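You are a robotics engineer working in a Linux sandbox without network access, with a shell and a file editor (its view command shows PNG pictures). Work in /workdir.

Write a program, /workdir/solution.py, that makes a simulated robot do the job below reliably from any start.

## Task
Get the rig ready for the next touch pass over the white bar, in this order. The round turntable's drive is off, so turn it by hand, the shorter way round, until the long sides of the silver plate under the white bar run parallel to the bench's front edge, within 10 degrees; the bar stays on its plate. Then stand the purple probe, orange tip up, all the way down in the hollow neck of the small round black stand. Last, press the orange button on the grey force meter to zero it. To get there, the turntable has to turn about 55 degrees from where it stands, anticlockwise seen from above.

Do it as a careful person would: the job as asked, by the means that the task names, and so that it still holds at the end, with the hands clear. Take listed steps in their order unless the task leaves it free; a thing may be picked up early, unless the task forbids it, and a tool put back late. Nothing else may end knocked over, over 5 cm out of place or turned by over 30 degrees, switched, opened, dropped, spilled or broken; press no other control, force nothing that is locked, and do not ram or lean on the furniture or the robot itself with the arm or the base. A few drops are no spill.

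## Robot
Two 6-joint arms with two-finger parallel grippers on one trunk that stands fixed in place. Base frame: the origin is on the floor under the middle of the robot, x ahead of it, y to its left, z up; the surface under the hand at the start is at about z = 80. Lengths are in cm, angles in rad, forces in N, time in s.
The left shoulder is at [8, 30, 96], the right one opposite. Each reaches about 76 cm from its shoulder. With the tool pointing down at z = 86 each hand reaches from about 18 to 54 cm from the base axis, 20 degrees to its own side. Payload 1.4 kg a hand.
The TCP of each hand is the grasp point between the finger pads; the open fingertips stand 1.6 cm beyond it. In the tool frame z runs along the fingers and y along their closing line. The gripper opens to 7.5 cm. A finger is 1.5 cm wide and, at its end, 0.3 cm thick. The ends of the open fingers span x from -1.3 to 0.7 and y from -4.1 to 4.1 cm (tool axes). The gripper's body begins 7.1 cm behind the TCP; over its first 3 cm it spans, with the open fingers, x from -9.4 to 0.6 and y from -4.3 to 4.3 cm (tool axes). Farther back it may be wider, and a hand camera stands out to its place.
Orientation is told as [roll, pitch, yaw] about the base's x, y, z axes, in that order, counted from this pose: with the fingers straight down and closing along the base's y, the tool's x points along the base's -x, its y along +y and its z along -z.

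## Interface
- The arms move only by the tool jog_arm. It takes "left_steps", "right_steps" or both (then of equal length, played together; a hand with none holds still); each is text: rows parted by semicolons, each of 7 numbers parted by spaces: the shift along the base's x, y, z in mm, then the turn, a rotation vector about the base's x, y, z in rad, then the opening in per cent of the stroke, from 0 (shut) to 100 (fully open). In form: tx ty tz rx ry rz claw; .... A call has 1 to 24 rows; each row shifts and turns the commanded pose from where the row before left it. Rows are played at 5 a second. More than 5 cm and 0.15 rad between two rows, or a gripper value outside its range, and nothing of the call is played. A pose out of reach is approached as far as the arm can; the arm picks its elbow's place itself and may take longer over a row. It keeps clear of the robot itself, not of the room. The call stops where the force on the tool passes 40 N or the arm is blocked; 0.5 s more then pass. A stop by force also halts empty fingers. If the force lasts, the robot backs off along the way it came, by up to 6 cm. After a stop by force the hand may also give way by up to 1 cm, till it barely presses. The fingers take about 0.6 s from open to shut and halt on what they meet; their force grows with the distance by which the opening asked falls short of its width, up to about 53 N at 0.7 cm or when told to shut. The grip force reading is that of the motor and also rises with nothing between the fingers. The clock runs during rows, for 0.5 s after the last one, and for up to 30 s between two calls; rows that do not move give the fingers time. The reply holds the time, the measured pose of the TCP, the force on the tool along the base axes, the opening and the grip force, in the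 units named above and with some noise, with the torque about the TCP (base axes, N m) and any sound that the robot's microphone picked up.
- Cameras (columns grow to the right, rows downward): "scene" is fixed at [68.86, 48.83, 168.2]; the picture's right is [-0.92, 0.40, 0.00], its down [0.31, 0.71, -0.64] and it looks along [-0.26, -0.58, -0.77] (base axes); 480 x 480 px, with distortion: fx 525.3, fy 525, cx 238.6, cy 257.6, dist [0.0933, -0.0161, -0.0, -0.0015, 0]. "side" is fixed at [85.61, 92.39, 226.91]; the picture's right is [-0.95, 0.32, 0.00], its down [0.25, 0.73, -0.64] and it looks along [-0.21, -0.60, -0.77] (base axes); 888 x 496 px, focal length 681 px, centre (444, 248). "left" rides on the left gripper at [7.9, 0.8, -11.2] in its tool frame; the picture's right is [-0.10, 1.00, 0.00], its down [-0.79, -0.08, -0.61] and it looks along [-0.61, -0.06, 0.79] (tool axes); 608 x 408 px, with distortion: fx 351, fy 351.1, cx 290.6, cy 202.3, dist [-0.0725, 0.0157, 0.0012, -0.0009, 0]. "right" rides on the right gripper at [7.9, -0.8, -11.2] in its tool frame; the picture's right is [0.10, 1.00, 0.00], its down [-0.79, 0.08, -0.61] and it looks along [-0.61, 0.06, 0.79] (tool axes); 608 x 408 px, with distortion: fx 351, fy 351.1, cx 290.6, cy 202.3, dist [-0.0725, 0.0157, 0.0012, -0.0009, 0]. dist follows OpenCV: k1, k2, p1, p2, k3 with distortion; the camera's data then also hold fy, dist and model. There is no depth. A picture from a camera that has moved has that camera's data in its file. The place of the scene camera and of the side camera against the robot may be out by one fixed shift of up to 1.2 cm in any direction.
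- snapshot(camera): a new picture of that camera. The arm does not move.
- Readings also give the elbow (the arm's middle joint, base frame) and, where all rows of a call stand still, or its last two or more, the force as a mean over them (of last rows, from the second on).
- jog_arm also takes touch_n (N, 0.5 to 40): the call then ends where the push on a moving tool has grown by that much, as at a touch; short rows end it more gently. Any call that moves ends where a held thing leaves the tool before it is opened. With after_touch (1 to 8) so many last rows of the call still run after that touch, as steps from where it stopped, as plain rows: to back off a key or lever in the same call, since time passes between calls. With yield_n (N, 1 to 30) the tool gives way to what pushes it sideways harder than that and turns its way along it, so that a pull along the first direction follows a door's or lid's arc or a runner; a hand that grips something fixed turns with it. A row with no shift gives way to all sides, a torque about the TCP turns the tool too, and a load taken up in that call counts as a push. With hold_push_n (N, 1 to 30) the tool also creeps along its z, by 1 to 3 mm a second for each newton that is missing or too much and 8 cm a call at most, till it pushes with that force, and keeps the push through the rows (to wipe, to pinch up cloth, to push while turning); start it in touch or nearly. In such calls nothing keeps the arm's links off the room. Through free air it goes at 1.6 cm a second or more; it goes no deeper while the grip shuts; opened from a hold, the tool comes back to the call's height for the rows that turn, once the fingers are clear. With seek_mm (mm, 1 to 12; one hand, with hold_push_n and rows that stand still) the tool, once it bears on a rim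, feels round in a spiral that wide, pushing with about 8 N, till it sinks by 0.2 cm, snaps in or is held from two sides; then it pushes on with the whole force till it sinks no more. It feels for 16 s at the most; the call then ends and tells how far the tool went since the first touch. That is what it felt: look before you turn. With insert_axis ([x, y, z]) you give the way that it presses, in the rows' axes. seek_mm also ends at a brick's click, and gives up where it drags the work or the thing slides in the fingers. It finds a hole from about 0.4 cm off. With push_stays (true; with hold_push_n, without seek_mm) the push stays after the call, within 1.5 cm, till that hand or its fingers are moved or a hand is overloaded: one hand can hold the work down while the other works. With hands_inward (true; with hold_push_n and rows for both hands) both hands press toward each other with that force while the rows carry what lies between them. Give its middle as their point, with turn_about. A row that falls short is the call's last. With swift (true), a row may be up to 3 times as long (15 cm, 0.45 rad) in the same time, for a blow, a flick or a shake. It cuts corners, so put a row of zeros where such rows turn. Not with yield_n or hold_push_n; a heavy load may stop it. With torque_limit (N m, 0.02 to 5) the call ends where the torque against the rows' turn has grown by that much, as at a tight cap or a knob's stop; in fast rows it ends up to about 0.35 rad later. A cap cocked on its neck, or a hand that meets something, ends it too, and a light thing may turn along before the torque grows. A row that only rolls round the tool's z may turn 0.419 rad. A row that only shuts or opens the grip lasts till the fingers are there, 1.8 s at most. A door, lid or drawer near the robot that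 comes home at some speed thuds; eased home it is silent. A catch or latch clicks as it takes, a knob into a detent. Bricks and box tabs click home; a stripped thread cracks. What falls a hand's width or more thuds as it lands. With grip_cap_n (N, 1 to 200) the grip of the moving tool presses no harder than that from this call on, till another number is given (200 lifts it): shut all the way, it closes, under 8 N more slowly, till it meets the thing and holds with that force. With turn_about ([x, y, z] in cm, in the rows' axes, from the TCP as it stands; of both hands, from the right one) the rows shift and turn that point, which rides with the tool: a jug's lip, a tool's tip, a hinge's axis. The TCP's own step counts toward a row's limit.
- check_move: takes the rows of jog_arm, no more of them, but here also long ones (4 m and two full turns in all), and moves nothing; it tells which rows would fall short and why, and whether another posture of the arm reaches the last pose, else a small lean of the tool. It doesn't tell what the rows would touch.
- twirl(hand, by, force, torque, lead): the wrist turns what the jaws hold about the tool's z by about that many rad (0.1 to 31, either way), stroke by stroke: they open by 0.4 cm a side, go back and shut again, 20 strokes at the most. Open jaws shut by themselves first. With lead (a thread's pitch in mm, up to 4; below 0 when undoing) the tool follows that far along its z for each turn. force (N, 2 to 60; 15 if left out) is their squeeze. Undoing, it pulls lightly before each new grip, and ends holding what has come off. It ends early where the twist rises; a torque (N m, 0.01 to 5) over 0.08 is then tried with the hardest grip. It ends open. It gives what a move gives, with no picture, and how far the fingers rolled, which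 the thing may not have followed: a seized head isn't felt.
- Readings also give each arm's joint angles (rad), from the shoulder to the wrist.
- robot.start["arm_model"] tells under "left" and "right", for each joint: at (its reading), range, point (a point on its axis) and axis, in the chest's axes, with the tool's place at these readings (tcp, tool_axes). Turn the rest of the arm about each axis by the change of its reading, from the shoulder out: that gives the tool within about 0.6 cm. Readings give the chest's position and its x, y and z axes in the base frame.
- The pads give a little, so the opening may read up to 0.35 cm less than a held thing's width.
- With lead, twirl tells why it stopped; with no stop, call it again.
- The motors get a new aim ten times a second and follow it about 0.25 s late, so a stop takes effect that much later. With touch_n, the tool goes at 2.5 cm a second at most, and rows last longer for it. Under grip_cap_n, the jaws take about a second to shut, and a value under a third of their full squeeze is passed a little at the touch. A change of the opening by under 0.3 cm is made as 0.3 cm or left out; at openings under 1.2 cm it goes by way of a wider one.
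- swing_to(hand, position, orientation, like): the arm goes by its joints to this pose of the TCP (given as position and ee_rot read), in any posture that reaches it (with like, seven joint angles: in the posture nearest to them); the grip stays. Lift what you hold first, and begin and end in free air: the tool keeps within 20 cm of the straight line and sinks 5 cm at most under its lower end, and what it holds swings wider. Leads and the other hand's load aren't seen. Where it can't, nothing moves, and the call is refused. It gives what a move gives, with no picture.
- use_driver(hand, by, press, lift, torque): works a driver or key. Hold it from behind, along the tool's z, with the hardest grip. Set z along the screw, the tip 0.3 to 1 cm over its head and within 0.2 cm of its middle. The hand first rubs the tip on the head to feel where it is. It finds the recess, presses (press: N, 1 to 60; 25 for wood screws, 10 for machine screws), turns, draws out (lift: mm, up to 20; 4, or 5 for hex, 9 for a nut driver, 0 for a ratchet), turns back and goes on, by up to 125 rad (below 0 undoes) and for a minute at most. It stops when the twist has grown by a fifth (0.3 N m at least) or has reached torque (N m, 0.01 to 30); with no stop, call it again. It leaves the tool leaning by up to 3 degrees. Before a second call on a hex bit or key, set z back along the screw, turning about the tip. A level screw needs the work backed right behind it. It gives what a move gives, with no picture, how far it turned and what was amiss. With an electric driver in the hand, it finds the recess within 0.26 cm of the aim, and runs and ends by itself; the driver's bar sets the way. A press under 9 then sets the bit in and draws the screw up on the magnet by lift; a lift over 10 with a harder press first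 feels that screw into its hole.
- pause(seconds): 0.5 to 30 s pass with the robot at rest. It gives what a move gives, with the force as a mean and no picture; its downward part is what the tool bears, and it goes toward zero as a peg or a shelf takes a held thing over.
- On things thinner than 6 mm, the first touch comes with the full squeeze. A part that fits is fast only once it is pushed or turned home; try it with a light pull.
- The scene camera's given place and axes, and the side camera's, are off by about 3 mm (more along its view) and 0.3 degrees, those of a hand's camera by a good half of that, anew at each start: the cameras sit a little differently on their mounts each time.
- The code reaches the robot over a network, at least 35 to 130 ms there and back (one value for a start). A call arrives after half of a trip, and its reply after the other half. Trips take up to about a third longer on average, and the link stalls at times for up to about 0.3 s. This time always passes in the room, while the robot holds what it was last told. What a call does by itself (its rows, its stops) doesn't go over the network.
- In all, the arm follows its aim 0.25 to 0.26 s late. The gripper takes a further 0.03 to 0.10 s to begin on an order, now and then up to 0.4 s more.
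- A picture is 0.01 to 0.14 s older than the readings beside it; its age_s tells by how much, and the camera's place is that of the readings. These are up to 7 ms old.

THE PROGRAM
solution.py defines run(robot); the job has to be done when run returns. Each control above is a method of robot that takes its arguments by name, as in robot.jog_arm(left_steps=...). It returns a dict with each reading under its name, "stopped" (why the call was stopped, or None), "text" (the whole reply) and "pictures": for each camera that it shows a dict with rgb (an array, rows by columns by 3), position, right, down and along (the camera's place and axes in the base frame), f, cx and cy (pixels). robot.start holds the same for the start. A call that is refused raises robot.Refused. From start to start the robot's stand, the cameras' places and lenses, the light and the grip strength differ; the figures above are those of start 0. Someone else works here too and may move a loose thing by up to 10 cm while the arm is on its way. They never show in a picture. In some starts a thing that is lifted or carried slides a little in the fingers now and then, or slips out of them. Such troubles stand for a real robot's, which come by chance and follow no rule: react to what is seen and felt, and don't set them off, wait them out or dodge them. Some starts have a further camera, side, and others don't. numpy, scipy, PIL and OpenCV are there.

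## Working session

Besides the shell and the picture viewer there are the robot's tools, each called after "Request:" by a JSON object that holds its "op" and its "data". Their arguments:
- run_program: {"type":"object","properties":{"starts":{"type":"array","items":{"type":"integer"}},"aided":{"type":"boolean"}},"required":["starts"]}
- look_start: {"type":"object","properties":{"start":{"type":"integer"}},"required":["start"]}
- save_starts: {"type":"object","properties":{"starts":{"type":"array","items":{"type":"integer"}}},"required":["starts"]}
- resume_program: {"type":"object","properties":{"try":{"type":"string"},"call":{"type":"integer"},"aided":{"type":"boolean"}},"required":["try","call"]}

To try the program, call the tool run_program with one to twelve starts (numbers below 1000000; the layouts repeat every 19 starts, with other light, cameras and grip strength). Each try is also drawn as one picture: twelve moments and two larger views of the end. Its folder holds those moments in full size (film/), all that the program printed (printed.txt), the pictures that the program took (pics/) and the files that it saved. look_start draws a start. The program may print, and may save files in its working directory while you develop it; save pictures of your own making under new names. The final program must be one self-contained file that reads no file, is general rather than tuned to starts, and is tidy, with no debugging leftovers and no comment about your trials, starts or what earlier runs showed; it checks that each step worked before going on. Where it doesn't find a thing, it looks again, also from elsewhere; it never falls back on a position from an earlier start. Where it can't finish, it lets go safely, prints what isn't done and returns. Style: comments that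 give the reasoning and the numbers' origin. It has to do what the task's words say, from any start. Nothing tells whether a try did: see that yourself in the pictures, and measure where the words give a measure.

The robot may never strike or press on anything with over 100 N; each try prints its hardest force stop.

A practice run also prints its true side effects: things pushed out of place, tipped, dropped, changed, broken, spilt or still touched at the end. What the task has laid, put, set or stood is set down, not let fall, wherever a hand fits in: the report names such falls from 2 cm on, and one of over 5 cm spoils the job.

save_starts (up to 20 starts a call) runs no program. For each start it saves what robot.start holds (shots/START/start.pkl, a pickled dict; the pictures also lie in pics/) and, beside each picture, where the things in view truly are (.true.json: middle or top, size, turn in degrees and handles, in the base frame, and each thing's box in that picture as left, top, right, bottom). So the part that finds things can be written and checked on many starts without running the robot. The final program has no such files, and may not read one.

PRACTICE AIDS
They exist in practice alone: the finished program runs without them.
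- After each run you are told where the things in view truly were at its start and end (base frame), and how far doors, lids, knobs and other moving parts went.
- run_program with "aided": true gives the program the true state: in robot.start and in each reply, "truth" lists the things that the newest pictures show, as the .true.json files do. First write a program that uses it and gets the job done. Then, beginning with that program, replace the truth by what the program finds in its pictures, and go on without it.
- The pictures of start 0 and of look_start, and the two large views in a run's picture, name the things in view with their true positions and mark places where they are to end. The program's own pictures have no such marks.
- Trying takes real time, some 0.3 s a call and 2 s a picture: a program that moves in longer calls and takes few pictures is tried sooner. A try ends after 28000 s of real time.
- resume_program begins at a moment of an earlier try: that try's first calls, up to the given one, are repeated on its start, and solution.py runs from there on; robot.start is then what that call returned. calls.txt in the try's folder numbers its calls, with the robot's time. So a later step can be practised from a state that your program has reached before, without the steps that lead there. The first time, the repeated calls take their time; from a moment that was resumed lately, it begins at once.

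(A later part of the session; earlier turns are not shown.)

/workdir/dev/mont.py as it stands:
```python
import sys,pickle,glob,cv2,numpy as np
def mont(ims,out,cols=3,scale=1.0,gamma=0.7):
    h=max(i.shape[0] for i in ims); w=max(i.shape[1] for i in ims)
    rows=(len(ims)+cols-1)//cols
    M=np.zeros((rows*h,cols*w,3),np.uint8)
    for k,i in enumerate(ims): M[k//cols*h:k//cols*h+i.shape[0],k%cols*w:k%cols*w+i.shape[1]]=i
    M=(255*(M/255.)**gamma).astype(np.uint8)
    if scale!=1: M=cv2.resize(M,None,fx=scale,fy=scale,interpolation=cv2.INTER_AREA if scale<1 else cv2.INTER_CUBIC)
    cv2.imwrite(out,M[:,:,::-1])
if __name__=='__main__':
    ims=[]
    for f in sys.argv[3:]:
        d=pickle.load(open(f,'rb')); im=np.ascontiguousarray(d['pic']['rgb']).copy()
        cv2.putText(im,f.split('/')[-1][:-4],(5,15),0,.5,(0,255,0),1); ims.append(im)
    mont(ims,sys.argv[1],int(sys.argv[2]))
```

```bash
cd /workdir; cat src/p8_probe.py src/p9_run.py src/harness.py
```

```text
# ---------------------------------------------------------------- step 2: the probe
# The probe is taken from its tip's side with the fingers leaning some 35 degrees.
# Held upright, the hand then leans down to it and the camera looks along it from
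# above, so one picture holds both the butt and the stand's mouth.

OPENING = 4.0  # 1.2 cm of room on either side of the probe
HOVER, CLOSE = np.array([2.5, 0, -10.5]), np.array([0.8, 0, -3.4])  # drawn back so, the whole probe shows
Grasp = namedtuple("Grasp", "arm held lay")  # lay: where to put it down for a better grip, or None


def bench_spots(room):
    """Places on the free strip of the bench in front of the instruments."""
    return [flat(room.table.at) + np.array([-34, y, BENCH]) for y in (11, -11, 0, 22, -22, 36, -36)]


def held_pose(lean, sense=1, grip=GRIP_POINT):
    """The probe in the tool frame when it and the fingertips both rest on the bench."""
    along = sense * np.array([np.cos(lean), 0, -np.sin(lean)])
    down = np.array([np.sin(lean), 0, np.cos(lean)])
    return Pose(FINGERTIP - PROBE_RADIUS * down - grip * along, axes_along(along, down))


def hand_for(held, probe):
    """The hand's pose that has the held probe at the given pose."""
    axes = probe.axes @ held.axes.T
    return placed(axes, held.at, probe.at)


def lying(probe):
    """The same pose, turned about its length so that its x points down like that of a held one."""
    return Pose(probe.at, axes_along(probe.axes[:, 2], -Z))


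def upright(stand, bearing, height):
    """The probe on the stand's axis, with its butt so far over the mouth."""
    return Pose(stand.at + (STAND_TOP + height) * stand.axes[:, 2], axes_along(stand.axes[:, 2], toward(bearing)))


def backed(pose, by):
    return shifted(pose, pose.axes @ by)


def pick_ease(room, arm, held, probe):
    """How comfortably the arm reaches a lying probe with that grip; below 0 it can't."""
    pose = hand_for(held, lying(probe))
    ease = arm.ease(pose, backed(pose, HOVER), shifted(pose, 8 * Z))
    if ease > 0 and room.clearance(arm, arm.joints(pose), -np.inf, OPENING, alone=True) < 0:
        return -0.01
    return ease


def plan_insertion(room, arm, held):
    """The best (ease, bearing of the hand, pose to see the whole stand from)."""
    options = []
    for bearing, side in itertools.product(rad(np.arange(-180, 180, 10)), (1, -1)):
        low, high = (hand_for(held, upright(room.stand, bearing, z)) for z in (WELL_FLOOR - STAND_TOP, 4))
        lookout = shifted(high, -4 * toward(bearing) + 6 * side * toward(bearing + np.pi / 2))
        options.append((arm.ease(low, high, lookout), bearing, lookout, low))
    for ease, bearing, lookout, low in sorted(options, key=lambda option: -option[0]):
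        if ease < 0 or room.clearance(arm, arm.joints(shifted(low, 6 * Z)), BENCH, 1.6, alone=True) > 1:
            return ease, bearing, lookout
    return -1, None, None


def plan_grasp(room, probe):
    """A grip that goes straight on to the stand, else one that lays the probe better first."""
    grips = [(arm, held_pose(rad(lean)), 0.004 * abs(lean - 35)) for arm in room.arms for lean in (28, 35, 42)]
    limits = [min(plan_insertion(room, arm, held)[0], 0.35) for arm, held, _ in grips]

    def direct(pose):
        return max(((min(pick_ease(room, arm, held, pose), limit) - cost, arm, held)
                    for (arm, held, cost), limit in zip(grips, limits)), key=lambda option: option[0])

    ease, arm, held = direct(probe)
    if ease > 0.04:
        return Grasp(arm, held, None)
    if max(limits) <= 0.04:
        raise Failed("the stand is out of reach")
    lays = [Pose(spot + PROBE_RADIUS * Z - PROBE_LENGTH / 2 * toward(angle), axes_along(toward(angle), -Z))
            for spot in bench_spots(room)[:5] if length(flat(spot - room.stand.at)) > 14
            for angle in rad(np.arange(0, 360, 30))]
    worth = [direct(lay)[0] for lay in lays]
    options = []
    for arm, lean, sense, grip in itertools.product(room.arms, (5, 20, 35, 50), (1, -1), (GRIP_POINT, 4.0)):
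        held = held_pose(rad(lean), sense, grip)
        ease = pick_ease(room, arm, held, probe)
        for lay, gain in zip(lays, worth) if ease > 0.04 else ():
            both = min(ease, pick_ease(room, arm, held, lay))
            if both > 0.04:
                options.append((min(both, 0.25) + gain + 0.05 * grip - 0.003 * length(lay.at - probe.at), Grasp(arm, held, lay)))
    if not options:
        raise Failed("the probe is out of reach")
    return max(options, key=lambda option: option[0])[1]


def pick_up(room):
    """Takes the probe; returns the grasp that holds it."""
    probe = None
    for _ in range(5):
        probe = probe or room.locate("probe", find_lying_probe, bench_spots(room), 28)
        grasp = plan_grasp(room, probe)
        arm = grasp.arm
        room.travel(arm, backed(hand_for(grasp.held, lying(probe)), HOVER))
        arm.grip(OPENING)
        before, probe = probe, find_lying_probe(room.hand_view(arm))
        # It may have been moved meanwhile; the cameras themselves differ by up to 3 cm.
        if probe is None or length(probe.at - before.at) > 4 or probe.axes[:, 2] @ before.axes[:, 2] < np.cos(rad(15)):
            continue
        arm.settle(backed(hand_for(grasp.held, lying(probe)), CLOSE), 0.5, 2)
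        before, probe = probe, find_lying_probe(room.hand_view(arm))
        if probe is not None and length(probe.at - before.at) < 2:
            goal = hand_for(grasp.held, lying(probe))
            arm.settle(shifted(goal, 1.5 * Z), 0.3, 3)
            excess = arm.lower(goal, 0.5, 0.4, 0.5)
            arm.shift(-excess / 2)
            arm.grip(0)
            if 1.1 < arm.width < 1.9:
                arm.held = grasp.held
                arm.shift(8 * Z, 1.5)
                return grasp
            arm.grip(OPENING)
        arm.shift(8 * Z)
        probe = None
    raise Failed("the probe could not be gripped")


def lay_down(room, arm, lay=None):
    """Set the held probe down on the bench, by default where that is easiest, and let go."""
    if lay is None:
        lays = [Pose(spot + PROBE_RADIUS * Z - PROBE_LENGTH / 2 * toward(angle), axes_along(toward(angle), -Z))
                for spot in bench_spots(room)[:5] if length(flat(spot - room.stand.at)) > 14
                for angle in rad(np.arange(120, 241, 30))]
        lay = max(lays, key=lambda lay: arm.ease(hand_for(arm.held, lay), shifted(hand_for(arm.held, lay), 8 * Z)))
    goal = hand_for(arm.held, lay)
    room.travel(arm, shifted(goal, 8 * Z))
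    arm.settle(shifted(goal, 3 * Z), 0.6, 2)
    arm.shift(-arm.lower(goal, 0.7, 3, 0.5) / 2)
    arm.held = None
    arm.grip(OPENING)
    arm.shift(8 * Z)


def approach_stand(room, arm):
    """Bring the probe beside the stand and see it from there. Returns the hand's bearing, or None."""
    room.hand_view(arm)  # for how the probe really sits
    for _ in range(5):
        ease, bearing, lookout = plan_insertion(room, arm, arm.held)
        # With under 4.5 cm standing out of the fingers, it would have to drop into the neck.
        if ease < 0.02 or length(arm.held.at - FINGERTIP) < 4.5:
            return None
        room.travel(arm, lookout)
        seen = find_stand(room.hand_view(arm))
        still = seen is not None and length(flat(seen.at - room.stand.at)) < 3.5
        room.stand = seen or room.locate("stand", find_stand, bench_spots(room), 28)
        if still:
            return bearing
    raise Failed("the holding hand does not see the stand")


def insert(room, arm, bearing):
    """Lower the probe into the neck and let go. Tells whether it went in."""
    def over(height):
        return hand_for(arm.held, upright(room.stand, bearing, height))

    def depth():
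        return STAND_TOP - relative(room.stand, compose(arm.pose, arm.held)).at[2]

    # The neck is only 0.2 cm wider than the probe all round, so look again on the way down.
    for height in (3.0, 1.2):
        arm.settle(over(height), 0.25, 4)
        seen = find_mouth(room.hand_view(arm), room.stand)
        if seen is None:
            arm.shift((4 - height) * Z)
            return False
        room.stand = seen
    axis = room.stand.axes[:, 2]
    excess = arm.lower(over(0), 1.0, 1.0, 0.3, axis, exact=0.1)
    if depth() > 0.7:
        excess = arm.lower(over(WELL_FLOOR - STAND_TOP), 1.0, 1.5, 0.7, axis)
    # Stuck higher up, it would fall more than 1.5 cm or topple.
    if depth() < STAND_TOP - WELL_FLOOR - 1.5:
        arm.shift(-excess + (depth() + 4) * axis, 1.0)
        return False
    arm.shift(-0.7 * excess)
    arm.held, room.probe_stands = None, True
    arm.grip(OPENING + 0.5)
    arm.shift(-5.5 * toward(bearing) + 1.5 * Z, 1.5)
    arm.shift(3 * Z)
    return True


def probe_is_home(room, view):
    """Whether the picture shows the probe upright and on the floor of the neck."""
    stand = room.stand
    if view.on_hand:
        stand = best_fit(view, stand_shape, [stand], 0.8, 0.3, [1, 1, 0.5, rad(1), rad(1), rad(1)]) or stand
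    probe = find_standing_probe(view, stand)
    if probe is None:
        return None
    probe = relative(stand, probe)
    return bool(probe.at[2] < WELL_FLOOR + 1.0 and probe.axes[2, 2] > np.cos(rad(12)))


def stand_probe(room):
    trouble = "the probe would not go into the stand"
    for attempt in range(8):
        try:
            room.stand = room.locate("stand", find_stand, bench_spots(room), 28)
            grasp = pick_up(room)
            arm = grasp.arm
            for _ in range(0 if grasp.lay else 4):
                bearing = approach_stand(room, arm)
                if bearing is None or insert(room, arm, bearing):
                    break
            if arm.held is not None:
                lay_down(room, arm, grasp.lay)
            elif probe_is_home(room, room.hand_view(arm)) or room.fixed_look(lambda view: probe_is_home(room, view)):
                return
            room.probe_stands = False
        except Slipped as slip:
            trouble = str(slip)
    raise Failed(trouble)


# ---------------------------------------------------------------- step 3: the meter

def plan_press(room, button):
    """The arm and the steepest axes that reach the button, the hand clear of the standing probe."""
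    options = []
    for arm, lean, skew in itertools.product(room.arms, rad(np.arange(35, 66, 5)), span(rad(31), rad(15))):
        axes = tool_axes(heading(button.at - arm.base) + skew, lean)
        pose = placed(axes, FINGERTIP, button.at)
        ease = arm.ease(shifted(pose, -2 * Z), shifted(pose, 7 * Z), backed(pose, HOVER))
        if ease > 0.02 and room.clearance(arm, arm.joints(shifted(pose, 5 * Z)), BENCH, 0, alone=True) > 1.5:
            options.append((min(ease, 0.35) - 0.5 * lean - 0.1 * abs(skew), arm, axes))
    if not options:
        raise Failed("the orange button is out of reach")
    return max(options, key=lambda option: option[0])[1:]


def zero_meter(room):
    spots = [flat(room.table.at) + np.array([-14, y, BUTTON_TOP]) for y in (-30, -42, -20, 30)]
    for _ in range(4):
        button = room.locate("orange button", find_button, spots, 26)
        arm, axes = plan_press(room, button)
        room.travel(arm, backed(placed(axes, FINGERTIP, button.at), HOVER))
        arm.grip(0)
        # Its neighbours are 4.4 cm away: press only what the hand has seen from close by.
        button = find_button_near(room.hand_view(arm), button)
        if button is None:
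            continue
        arm.settle(backed(placed(axes, FINGERTIP, button.at), CLOSE), 0.5, 2)
        button = find_button_near(room.hand_view(arm), button)
        clicks = room.link.clicks
        if button is not None:
            goal = placed(axes, FINGERTIP, button.at)
            arm.settle(shifted(goal, 1.5 * Z), 0.25, 3)
            excess = arm.lower(goal, 2.5, 1.5, 0.5, until=lambda: room.link.clicks > clicks)
            if room.link.clicks > clicks:
                arm.shift(-0.8 * Z)  # it clicks two thirds down its travel; about 3 N more take it home
                excess = excess - 0.8 * Z
            arm.shift(-excess + 1.5 * Z, 1.0)
        arm.shift(6 * Z)
        if room.link.clicks > clicks:
            return
    raise Failed("the orange button did not click")


# ---------------------------------------------------------------- the job

def run(robot):
    room = Room(robot)
    steps = [("turn the turntable", turn_table), ("stand the probe", stand_probe), ("zero the meter", zero_meter)]
    for index, (_, step) in enumerate(steps):
        try:
            step(room)
        except (Failed, robot.Refused) as reason:
            # The steps have to come in order, so the later ones stay undone too.
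            print(f"Not done: {', '.join(name for name, _ in steps[index:])} ({reason}).")
            break
    else:
        print("Done: plate parallel to the front edge, probe in its stand, meter zeroed.")
    for arm in room.arms:
        try:
            if arm.held is not None:
                lay_down(room, arm)
            room.park(arm)
        except (Failed, robot.Refused) as reason:
            print(f"The {arm.name} hand could not be drawn back ({reason}).")


# ======== DEV HARNESS ========
import pickle as _pk, time as _tm, traceback as _tb, sys as _sys
np.set_printoptions(precision=2, suppress=True, linewidth=200)
_LOG = open('log.txt', 'w'); _S = dict(n=0, truth=None, pic=None, fits=[])
def _say(*a): print(*a, file=_LOG, flush=True)
def _tr():
    t = {x['name']: x for x in (_S['truth'] or [])}; o = ''
    if 'turntable' in t: o += ' ang %.1f' % t['turntable']['now']
    if 'touch probe' in t and 'rubber tip' in t:
        c = np.array(t['touch probe']['centre']); d = unit(np.array(t['rubber tip']['centre']) - c); o += ' butt %s tilt %s dir %.0f' % (c - 6.4 * d, t['touch probe']['tilt'], np.degrees(heading(d)))
    if 'probe stand' in t: o += ' stand %s' % t['probe stand']['centre'][:2]
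    if 'tare button' in t and t['tare button']['now'] > .01: o += ' BTN %.2f' % t['tare button']['now']
    return o
_jog = Link.jog
def _jog2(self, hand, rows):
    r = _jog(self, hand, rows); d = self.reading; _S['truth'] = d.get('truth'); _S['n'] += 1
    tot = np.sum([[float(v) for v in x.split()] for x in rows], 0)
    st = [f.name for f in _tb.extract_stack()[:-1] if f.name not in ('follow', 'line', 'shift', '_jog2')][-2:]
    _say('%3d t%.0f %s %-22s n%-2d d%s -> %s F%s w%.2f%s%s%s' % (_S['n'], d['t'], hand[0], '.'.join(st), len(rows), tot[:3] / 10, d[hand + '_position'], d[hand + '_contact_force'], d[hand + '_width'], _tr(), ' HEARD ' + str(d['heard']) if 'heard' in d else '', ' STOP ' + r if r else ''))
    return r
Link.jog = _jog2
_view = Link.view
def _view2(self, camera):
    new = camera not in self.pictures; v = _view(self, camera); _S['n'] += new
    v.tag = '%03d_%s' % (_S['n'], camera)
    _pk.dump(dict(pic=self.pictures[camera], cam=camera, read={k: x for k, x in self.reading.items() if k not in ('pictures', 'text')}), open('s%s.pkl' % v.tag, 'wb'))
    return v
Link.view = _view2
_fit = View.fit
def _fit2(self, shape, guess, slack, reach):
    m = _fit(self, shape, guess, slack, reach); _S['fits'].append((shape.__name__, m)); return m
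View.fit = _fit2
_ALL = []
def _wrap(name):
    f = globals()[name]
    def g(view, *a):
        _S['fits'] = []; t = _tm.time(); r = f(view, *a); fits = sorted(_S['fits'], key=lambda x: -x[1].hits)
        d = r if not isinstance(r, Pose) else '%s z%s x%.1f' % (r.at, r.axes[:, 2], np.degrees(heading(r.axes[:, 0])))
        _say('    %s %s: %s [%s] %.1fs' % (name, view.tag, d, ' '.join('%d/%d' % (m.hits, m.seen) for _, m in fits[:3]), _tm.time() - t))
        _ALL.append(dict(name=name, tag=view.tag, args=[tuple(x) for x in a], clear=np.packbits(view.clear), ok=r is not None, best=(fits[0][0], tuple(fits[0][1].pose), fits[0][1][1:]) if fits else None)); _pk.dump(_ALL, open('fits.pkl', 'wb'))
        return r
    globals()[name] = g
for _n in [n for n in list(globals()) if n.startswith('find_')]: _wrap(_n)
_run = run
def run(robot):
    _S['truth'] = robot.start.get('truth')
    _run(robot)
```

Request:
{"op": "run_program", "data": {"starts": [1,2,3,9], "aided": true}}

```text
start 1: the program ran to its end; ended at 120 s after 108 calls; force stops 0; side effects: none; picture: runs/013_start1/film.png
truly, at the start (base frame, cm): turntable middle [75.2, 9.7, 90.9], turned to 35.0 degrees (shut 0.0, open 90.0); touch probe middle [38.6, 20.0, 80.8], turned -90.0 degrees; probe stand well top [45.0, 0.0, 80.8], turned -90.0 degrees; tare button middle [62.5, -21.3, 85.2], slid to -0.0 (shut 0.0, open 0.4); rubber tip middle [32.1, 20.0, 80.8], turned -90.0 degrees; log button middle [58.7, -23.5, 85.2], slid to -0.0 (shut 0.0, open 0.4); plus jog button middle [59.2, 37.3, 85.6], slid to -0.0 (shut 0.0, open 0.4); unit dial middle [61.3, -30.3, 85.7], turned to -40.0 degrees (shut -40.0, open 40.0); minus jog button middle [59.2, 41.3, 85.6], slid to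 -0.0 (shut 0.0, open 0.4); 20 g test weight middle [59.0, -41.3, 81.9], turned -90.0 degrees; clear button middle [62.5, -25.7, 85.2], slid to -0.0 (shut 0.0, open 0.4); 50 g test weight middle [59.0, -44.1, 82.2], turned -90.0 degrees; stop knob middle [64.3, 34.9, 87.9], slid to 0.0 (shut 0.0, open 0.8); sweep button middle [59.2, 45.7, 85.6], slid to -0.0 (shut 0.0, open 0.4); meter switch middle [61.3, -16.7, 85.7], turned to 60.0 degrees (shut 0.0, open 60.0); weight block middle [59.0, -46.9, 80.8], turned -90.0 degrees
truly, at the end (base frame, cm): turntable middle [75.4, 10.0, 90.9], turned to 88.7 degrees (shut 0.0, open 90.0); touch probe middle [45.3, -0.1, 87.2], turned 124.0 degrees; probe stand well top [45.1, 0.0, 80.8], turned -90.0 degrees; tare button middle [62.5, -21.3, 85.2], slid to -0.0 (shut 0.0, open 0.4); minus jog button middle [59.2, 41.3, 85.6], slid to -0.0 (shut 0.0, open 0.4); 50 g test weight middle [59.0, -44.1, 82.2], turned -90.0 degrees; sweep button middle [59.2, 45.7, 85.6], slid to -0.0 (shut 0.0, open 0.4); 20 g test weight middle [59.0, -41.3, 81.9], turned -90.0 degrees; 100 g test weight middle [59.0, -47.5, 82.6], turned -90.0 degrees; plus jog button middle [59.2, 37.3, 85.6], slid to -0.0 (shut 0.0, open 0.4); home button middle [59.2, 49.7, 85.6], slid to -0.0 (shut 0.0, open 0.4); 200 g test weight middle [59.0, -51.5, 83.1], turned -90.0 degrees; weight block middle [59.0, -46.9, 80.8], turned -90.0 degrees; go button middle [59.2, 53.7, 85.6], slid to -0.0 (shut 0.0, open 0.4); unit dial middle [61.3, -30.3, 85.7], turned to -40.0 degrees (shut -40.0, open 40.0); log button middle [58.7, -23.5, 85.2], slid to -0.0 (shut 0.0, open 0.4)
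truly, parts that move: turntable turns from 0 (shut) to 90 (open) degrees: 35 at the start, 32.9 to 88.7 on the way, 88.7 at the end; tare button slides from 0 (shut) to 4 (open) mm: -0 at the start, -0 to 4 on the way, -0 at the end; log button slides from 0 (shut) to 4 (open) mm: -0 at the start, -0 to -0 on the way, -0 at the end; plus jog button slides from 0 (shut) to 4 (open) mm: -0 at the start, -0 to -0 on the way, -0 at the end; unit dial turns from -40 (shut) to 40 (open) degrees: -40 at the start, -40 to -40 on the way, -40 at the end; minus jog button slides from 0 (shut) to 4 (open) mm: -0 at the start, -0 to -0 on the way, -0 at the end; clear button slides from 0 (shut) to 4 (open) mm: -0 at the start, -0 to -0 on the way, -0 at the end; stop knob slides from 0 (shut) to 8 (open) mm: 0 at the start, 0 to 0 on the way, 0 at the end
Done: plate parallel to the front edge, probe in its stand, meter zeroed.

start 2: the program ran to its end; ended at 73 s after 65 calls; force stops 0; side effects: none; picture: runs/013_start2/film.png
truly, at the start (base frame, cm): turntable middle [80.2, 4.7, 90.9], turned to 35.0 degrees (shut 0.0, open 90.0); touch probe middle [43.6, 15.0, 80.8], turned -90.0 degrees; probe stand well top [50.0, -5.0, 80.8], turned -90.0 degrees; tare button middle [67.5, -26.3, 85.2], slid to -0.0 (shut 0.0, open 0.4); rubber tip middle [37.1, 15.0, 80.8], turned -90.0 degrees; log button middle [63.7, -28.5, 85.2], slid to -0.0 (shut 0.0, open 0.4); plus jog button middle [64.2, 32.3, 85.6], slid to -0.0 (shut 0.0, open 0.4); minus jog button middle [64.2, 36.3, 85.6], slid to -0.0 (shut 0.0, open 0.4); sweep button middle [64.2, 40.7, 85.6], slid to -0.0 (shut 0.0, open 0.4); unit dial middle [66.3, -35.3, 85.7], turned to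 -40.0 degrees (shut -40.0, open 40.0); clear button middle [67.5, -30.7, 85.2], slid to -0.0 (shut 0.0, open 0.4); meter switch middle [66.3, -21.7, 85.7], turned to 60.0 degrees (shut 0.0, open 60.0); probe stand middle [50.0, -5.0, 82.7], turned -90.0 degrees; home button middle [64.2, 44.7, 85.6], slid to -0.0 (shut 0.0, open 0.4); stop knob middle [69.3, 29.9, 87.9], slid to 0.0 (shut 0.0, open 0.8); 20 g test weight middle [64.0, -46.3, 81.9], turned -90.0 degrees
truly, at the end (base frame, cm): turntable middle [80.4, 4.9, 90.9], turned to 74.9 degrees (shut 0.0, open 90.0); touch probe middle [43.6, 15.0, 80.8], turned -90.0 degrees; probe stand well top [50.0, -5.0, 80.8], turned -90.0 degrees; tare button middle [67.5, -26.3, 85.2], slid to -0.0 (shut 0.0, open 0.4); home button middle [64.2, 44.7, 85.6], slid to -0.0 (shut 0.0, open 0.4); sweep button middle [64.2, 40.7, 85.6], slid to -0.0 (shut 0.0, open 0.4); go button middle [64.2, 48.7, 85.6], slid to -0.0 (shut 0.0, open 0.4); minus jog button middle [64.2, 36.3, 85.6], slid to -0.0 (shut 0.0, open 0.4); 20 g test weight middle [64.0, -46.3, 81.9], turned -90.0 degrees; rubber tip middle [37.1, 15.0, 80.8], turned -90.0 degrees; 50 g test weight middle [64.0, -49.1, 82.2], turned -90.0 degrees; plus jog button middle [64.2, 32.3, 85.6], slid to -0.0 (shut 0.0, open 0.4); 100 g test weight middle [64.0, -52.5, 82.6], turned -90.0 degrees; unit dial middle [66.3, -35.3, 85.7], turned to -40.0 degrees (shut -40.0, open 40.0); log button middle [63.7, -28.5, 85.2], slid to -0.0 (shut 0.0, open 0.4); weight block middle [64.0, -51.9, 80.8], turned -90.0 degrees
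truly, parts that move: turntable turns from 0 (shut) to 90 (open) degrees: 35 at the start, 34.5 to 75.4 on the way, 74.9 at the end; tare button slides from 0 (shut) to 4 (open) mm: -0 at the start, -0 to -0 on the way, -0 at the end; log button slides from 0 (shut) to 4 (open) mm: -0 at the start, -0 to -0 on the way, -0 at the end; plus jog button slides from 0 (shut) to 4 (open) mm: -0 at the start, -0 to -0 on the way, -0 at the end; minus jog button slides from 0 (shut) to 4 (open) mm: -0 at the start, -0 to -0 on the way, -0 at the end; sweep button slides from 0 (shut) to 4 (open) mm: -0 at the start, -0 to -0 on the way, -0 at the end; unit dial turns from -40 (shut) to 40 (open) degrees: -40 at the start, -40 to -40 on the way, -40 at the end; clear button slides from 0 (shut) to 4 (open) mm: -0 at the start, -0 to -0 on the way, -0 at the end
Not done: turn the turntable, stand the probe, zero the meter (row 1 steps farther than a row can; nothing moved).

start 3: the program ran to its end; ended at 43 s after 38 calls; force stops 0; side effects: none; picture: runs/013_start3/film.png
truly, at the start (base frame, cm): turntable middle [75.2, 4.7, 90.9], turned to 35.0 degrees (shut 0.0, open 90.0); touch probe middle [38.6, 15.0, 80.8], turned -90.0 degrees; probe stand well top [45.0, -5.0, 80.8], turned -90.0 degrees; tare button middle [62.5, -26.3, 85.2], slid to -0.0 (shut 0.0, open 0.4); rubber tip middle [32.1, 15.0, 80.8], turned -90.0 degrees; log button middle [58.7, -28.5, 85.2], slid to -0.0 (shut 0.0, open 0.4); plus jog button middle [59.2, 32.3, 85.6], slid to -0.0 (shut 0.0, open 0.4); minus jog button middle [59.2, 36.3, 85.6], slid to -0.0 (shut 0.0, open 0.4); unit dial middle [61.3, -35.3, 85.7], turned to -40.0 degrees (shut -40.0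, open 40.0); clear button middle [62.5, -30.7, 85.2], slid to -0.0 (shut 0.0, open 0.4); meter switch middle [61.3, -21.7, 85.7], turned to 60.0 degrees (shut 0.0, open 60.0); stop knob middle [64.3, 29.9, 87.9], slid to 0.0 (shut 0.0, open 0.8); 20 g test weight middle [59.0, -46.3, 81.9], turned -90.0 degrees; probe stand middle [45.0, -5.0, 82.7], turned -90.0 degrees; go button middle [59.2, 48.7, 85.6], slid to -0.0 (shut 0.0, open 0.4); 50 g test weight middle [59.0, -49.1, 82.2], turned -90.0 degrees
truly, at the end (base frame, cm): turntable middle [75.3, 4.8, 90.9], turned to 61.6 degrees (shut 0.0, open 90.0); touch probe middle [38.6, 15.0, 80.8], turned -90.0 degrees; probe stand well top [45.0, -5.0, 80.8], turned -90.0 degrees; tare button middle [62.5, -26.3, 85.2], slid to -0.0 (shut 0.0, open 0.4); minus jog button middle [59.2, 36.3, 85.6], slid to -0.0 (shut 0.0, open 0.4); 20 g test weight middle [59.0, -46.3, 81.9], turned -90.0 degrees; 50 g test weight middle [59.0, -49.1, 82.2], turned -90.0 degrees; 100 g test weight middle [59.0, -52.5, 82.6], turned -90.0 degrees; unit dial middle [61.3, -35.3, 85.7], turned to -40.0 degrees (shut -40.0, open 40.0); plus jog button middle [59.2, 32.3, 85.6], slid to -0.0 (shut 0.0, open 0.4); weight block middle [59.0, -51.9, 80.8], turned -90.0 degrees; log button middle [58.7, -28.5, 85.2], slid to -0.0 (shut 0.0, open 0.4); rubber tip middle [32.1, 15.0, 80.8], turned -90.0 degrees; 200 g test weight middle [59.0, -56.5, 83.1], turned -90.0 degrees; clear button middle [62.5, -30.7, 85.2], slid to -0.0 (shut 0.0, open 0.4); 500 g test weight middle [58.5, -65.0, 83.1], turned -90.0 degrees
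truly, parts that move: turntable turns from 0 (shut) to 90 (open) degrees: 35 at the start, 32.5 to 65 on the way, 61.6 at the end; tare button slides from 0 (shut) to 4 (open) mm: -0 at the start, -0 to -0 on the way, -0 at the end; log button slides from 0 (shut) to 4 (open) mm: -0 at the start, -0 to -0 on the way, -0 at the end; plus jog button slides from 0 (shut) to 4 (open) mm: -0 at the start, -0 to -0 on the way, -0 at the end; minus jog button slides from 0 (shut) to 4 (open) mm: -0 at the start, -0 to -0 on the way, -0 at the end; unit dial turns from -40 (shut) to 40 (open) degrees: -40 at the start, -40 to -40 on the way, -40 at the end; clear button slides from 0 (shut) to 4 (open) mm: -0 at the start, -0 to -0 on the way, -0 at the end; meter switch turns from 0 (shut) to 60 (open) degrees: 60 at the start, 60 to 60 on the way, 60 at the end
Not done: turn the turntable, stand the probe, zero the meter (row 1 steps farther than a row can; nothing moved).
The left hand could not be drawn back (the left arm was stopped on its way).

start 9: the program ran to its end; ended at 128 s after 115 calls; force stops 0; side effects: none; picture: runs/013_start9/film.png
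truly, at the start (base frame, cm): turntable middle [75.2, 9.7, 90.9], turned to 35.0 degrees (shut 0.0, open 90.0); touch probe middle [38.6, 20.0, 80.8], turned -90.0 degrees; probe stand well top [45.0, 0.0, 80.8], turned -90.0 degrees; tare button middle [62.5, -21.3, 85.2], slid to -0.0 (shut 0.0, open 0.4); rubber tip middle [32.1, 20.0, 80.8], turned -90.0 degrees; log button middle [58.7, -23.5, 85.2], slid to -0.0 (shut 0.0, open 0.4); plus jog button middle [59.2, 37.3, 85.6], slid to -0.0 (shut 0.0, open 0.4); unit dial middle [61.3, -30.3, 85.7], turned to -40.0 degrees (shut -40.0, open 40.0); minus jog button middle [59.2, 41.3, 85.6], slid to -0.0 (shut 0.0, open 0.4); 20 g test weight middle [59.0, -41.3, 81.9], turned -90.0 degrees; clear button middle [62.5, -25.7, 85.2], slid to -0.0 (shut 0.0, open 0.4); 50 g test weight middle [59.0, -44.1, 82.2], turned -90.0 degrees; stop knob middle [64.3, 34.9, 87.9], slid to 0.0 (shut 0.0, open 0.8); sweep button middle [59.2, 45.7, 85.6], slid to -0.0 (shut 0.0, open 0.4); meter switch middle [61.3, -16.7, 85.7], turned to 60.0 degrees (shut 0.0, open 60.0); weight block middle [59.0, -46.9, 80.8], turned -90.0 degrees
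truly, at the end (base frame, cm): turntable middle [75.4, 10.0, 90.9], turned to 91.6 degrees (shut 0.0, open 90.0); touch probe middle [45.4, 0.0, 87.2], turned 117.0 degrees; probe stand well top [45.2, 0.0, 80.8], turned -90.0 degrees; tare button middle [62.5, -21.3, 85.2], slid to -0.0 (shut 0.0, open 0.4); minus jog button middle [59.2, 41.3, 85.6], slid to -0.0 (shut 0.0, open 0.4); sweep button middle [59.2, 45.7, 85.6], slid to -0.0 (shut 0.0, open 0.4); plus jog button middle [59.2, 37.3, 85.6], slid to -0.0 (shut 0.0, open 0.4); home button middle [59.2, 49.7, 85.6], slid to -0.0 (shut 0.0, open 0.4); 50 g test weight middle [59.0, -44.1, 82.2], turned -90.0 degrees; 20 g test weight middle [59.0, -41.3, 81.9], turned -90.0 degrees; 100 g test weight middle [59.0, -47.5, 82.6], turned -90.0 degrees; 200 g test weight middle [59.0, -51.5, 83.1], turned -90.0 degrees; weight block middle [59.0, -46.9, 80.8], turned -90.0 degrees; unit dial middle [61.3, -30.3, 85.7], turned to -40.0 degrees (shut -40.0, open 40.0); speed dial middle [63.9, 47.3, 86.1], turned to 40.0 degrees (shut -40.0, open 40.0); stop knob middle [64.3, 34.9, 87.9], slid to 0.0 (shut 0.0, open 0.8)
truly, parts that move: turntable turns from 0 (shut) to 90 (open) degrees: 35 at the start, 33 to 91.6 on the way, 91.6 at the end; tare button slides from 0 (shut) to 4 (open) mm: -0 at the start, -0 to 2.4 on the way, -0 at the end; log button slides from 0 (shut) to 4 (open) mm: -0 at the start, -0 to -0 on the way, -0 at the end; plus jog button slides from 0 (shut) to 4 (open) mm: -0 at the start, -0 to -0 on the way, -0 at the end; unit dial turns from -40 (shut) to 40 (open) degrees: -40 at the start, -40 to -40 on the way, -40 at the end; minus jog button slides from 0 (shut) to 4 (open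) mm: -0 at the start, -0 to -0 on the way, -0 at the end; clear button slides from 0 (shut) to 4 (open) mm: -0 at the start, -0 to -0 on the way, -0 at the end; stop knob slides from 0 (shut) to 8 (open) mm: 0 at the start, 0 to 0 on the way, 0 at the end
Done: plate parallel to the front edge, probe in its stand, meter zeroed.
```

```bash
cd /workdir; cat dev/L.py dev/show.py
```

```text
# loads the src parts plus dev helpers
import glob as _g, pickle, json, sys, time
for _f in sorted(_g.glob('/workdir/src/p*.py')): exec(compile(open(_f).read(),_f,'exec'),globals())
from mont import mont
import glob
np.set_printoptions(precision=2,suppress=True,linewidth=170)
deg=np.degrees
def load(f): return pickle.load(open(sorted(glob.glob(f if f[0]=='/' else '/workdir/'+f))[0],'rb'))
def start(i):
    s=load(f'shots/{i}/start.pkl'); T={}
    for n in s['pictures']: T.update({t['name']:t for t in json.load(open(f'/workdir/shots/{i}/pics/000_{n}.true.json'))['things']})
    return s,T
def draw(v,shape,pose,size=300,pad=8,text='',dots=True):
    P,N,l,s=v.edges(shape,pose); uv=v.project(P); off,st=v.nearest_edges(P,N,l,s,2); seen=v.shows(P)
    u=uv[seen] if seen.any() else uv
    lo,hi=u.min(0)-pad,u.max(0)+pad; k=(hi-lo).max()/size; o=(lo+hi)/2-k*size/2
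    im=cv2.warpAffine(np.clip(v.rgb,0,255).astype(np.uint8),np.array([[k,0,o[0]],[0,k,o[1]]]),(size,size),flags=cv2.WARP_INVERSE_MAP|cv2.INTER_CUBIC)
    if dots:
      for p,a,b,c in zip((uv-o)/k,off,st,seen):
        if np.abs(p).max()<5000: cv2.circle(im,tuple(np.round(p).astype(int)),1,(0,0,255) if not c else (0,255,0) if abs(a)<1 and b>4.8 else (255,0,0),-1)
    cv2.putText(im,text,(3,12),0,.42,(0,255,255),1); return im
def fit_dims(items,shape,names,rounds=8,widths=(3,2)):
    "items: [view,pose,slack]; names: (global name, index or None)"
    G=globals()
    def get(): return np.array([G[n] if i is None else G[n][i] for n,i in names],float)
    def put(x):
        for (n,i),a in zip(names,x):
            if i is None: G[n]=a
            else: t=list(G[n]); t[i]=a; G[n]=tuple(t)
    for r in range(rounds):
        x=get(); H=np.eye(len(x))*10; g=np.zeros(len(x))
        for it in items:
            v,guess,slack=it[:3]; pose=it[3] if len(it)>3 else guess
            pose=Pose(pose.at,pose.axes); m=v.fit(shape,pose,slack,.05); pose=m.pose; it[3:]=[pose,m]
            P,N,l,s=v.edges(shape,pose); off,st=v.nearest_edges(P,N,l,s,widths[0]); sl=N/np.sum(N*N,-1,keepdims=True)
            w=np.clip((st-3)/6,0,1)*v.shows(P)/(1+(off/1.2)**2)**2
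            D=[]
            for e in np.eye(len(x))*1e-3: put(x+e); D.append(np.sum((v.edges(shape,pose)[0]-P)*sl,1)/1e-3)
            put(x); D=np.array(D).T; J=np.c_[sl,np.cross(P-pose.at,sl)]
            A=J.T@(w[:,None]*J)+np.diag(np.array(slack,float)**-2); B=J.T@(w[:,None]*D)
            H+=D.T@(w[:,None]*D)-B.T@np.linalg.solve(A,B); g+=D.T@(w*off)-B.T@np.linalg.solve(A,J.T@(w*off))
        put(x+np.linalg.solve(H,g))
    print([(n,i,round(float(a),2)) for (n,i),a in zip(names,get())])
def real(E): return [a[length(E[1])>0] for a in E]
def ms(m): return '%d/%d/%d'%m[1:4]
def runfits(run,name=None):
    d=sorted(glob.glob('/workdir/runs/%s*'%run))[0]
    for f in load(d+'/fits.pkl'):
        if name and not any(f['name']=='find_'+n for n in name.split(',')): continue
        s=load(d+'/s%s.pkl'%f['tag']); v=View(s['pic'],s['cam'] in('left','right'))
        v.clear=np.unpackbits(f['clear'])[:v.clear.size].reshape(v.clear.shape); v.read=s['read']; v.tag=d.split('/')[-1]+' '+f['tag']
        f['args']=[Pose(*a) for a in f['args']]
        yield v,f
from L import *
size=int(sys.argv[3]) if len(sys.argv)>3 else 400
ims=[draw(v,globals()[f['best'][0]],Pose(*f['best'][1]),size,text=v.tag+' %d/%d'%f['best'][2][:2]) for r in sys.argv[1].split(',') for v,f in runfits(r,sys.argv[2]) if f['best']]
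mont(ims,'/workdir/v/a.png',min(len(ims),1600//size),gamma=.7)
```

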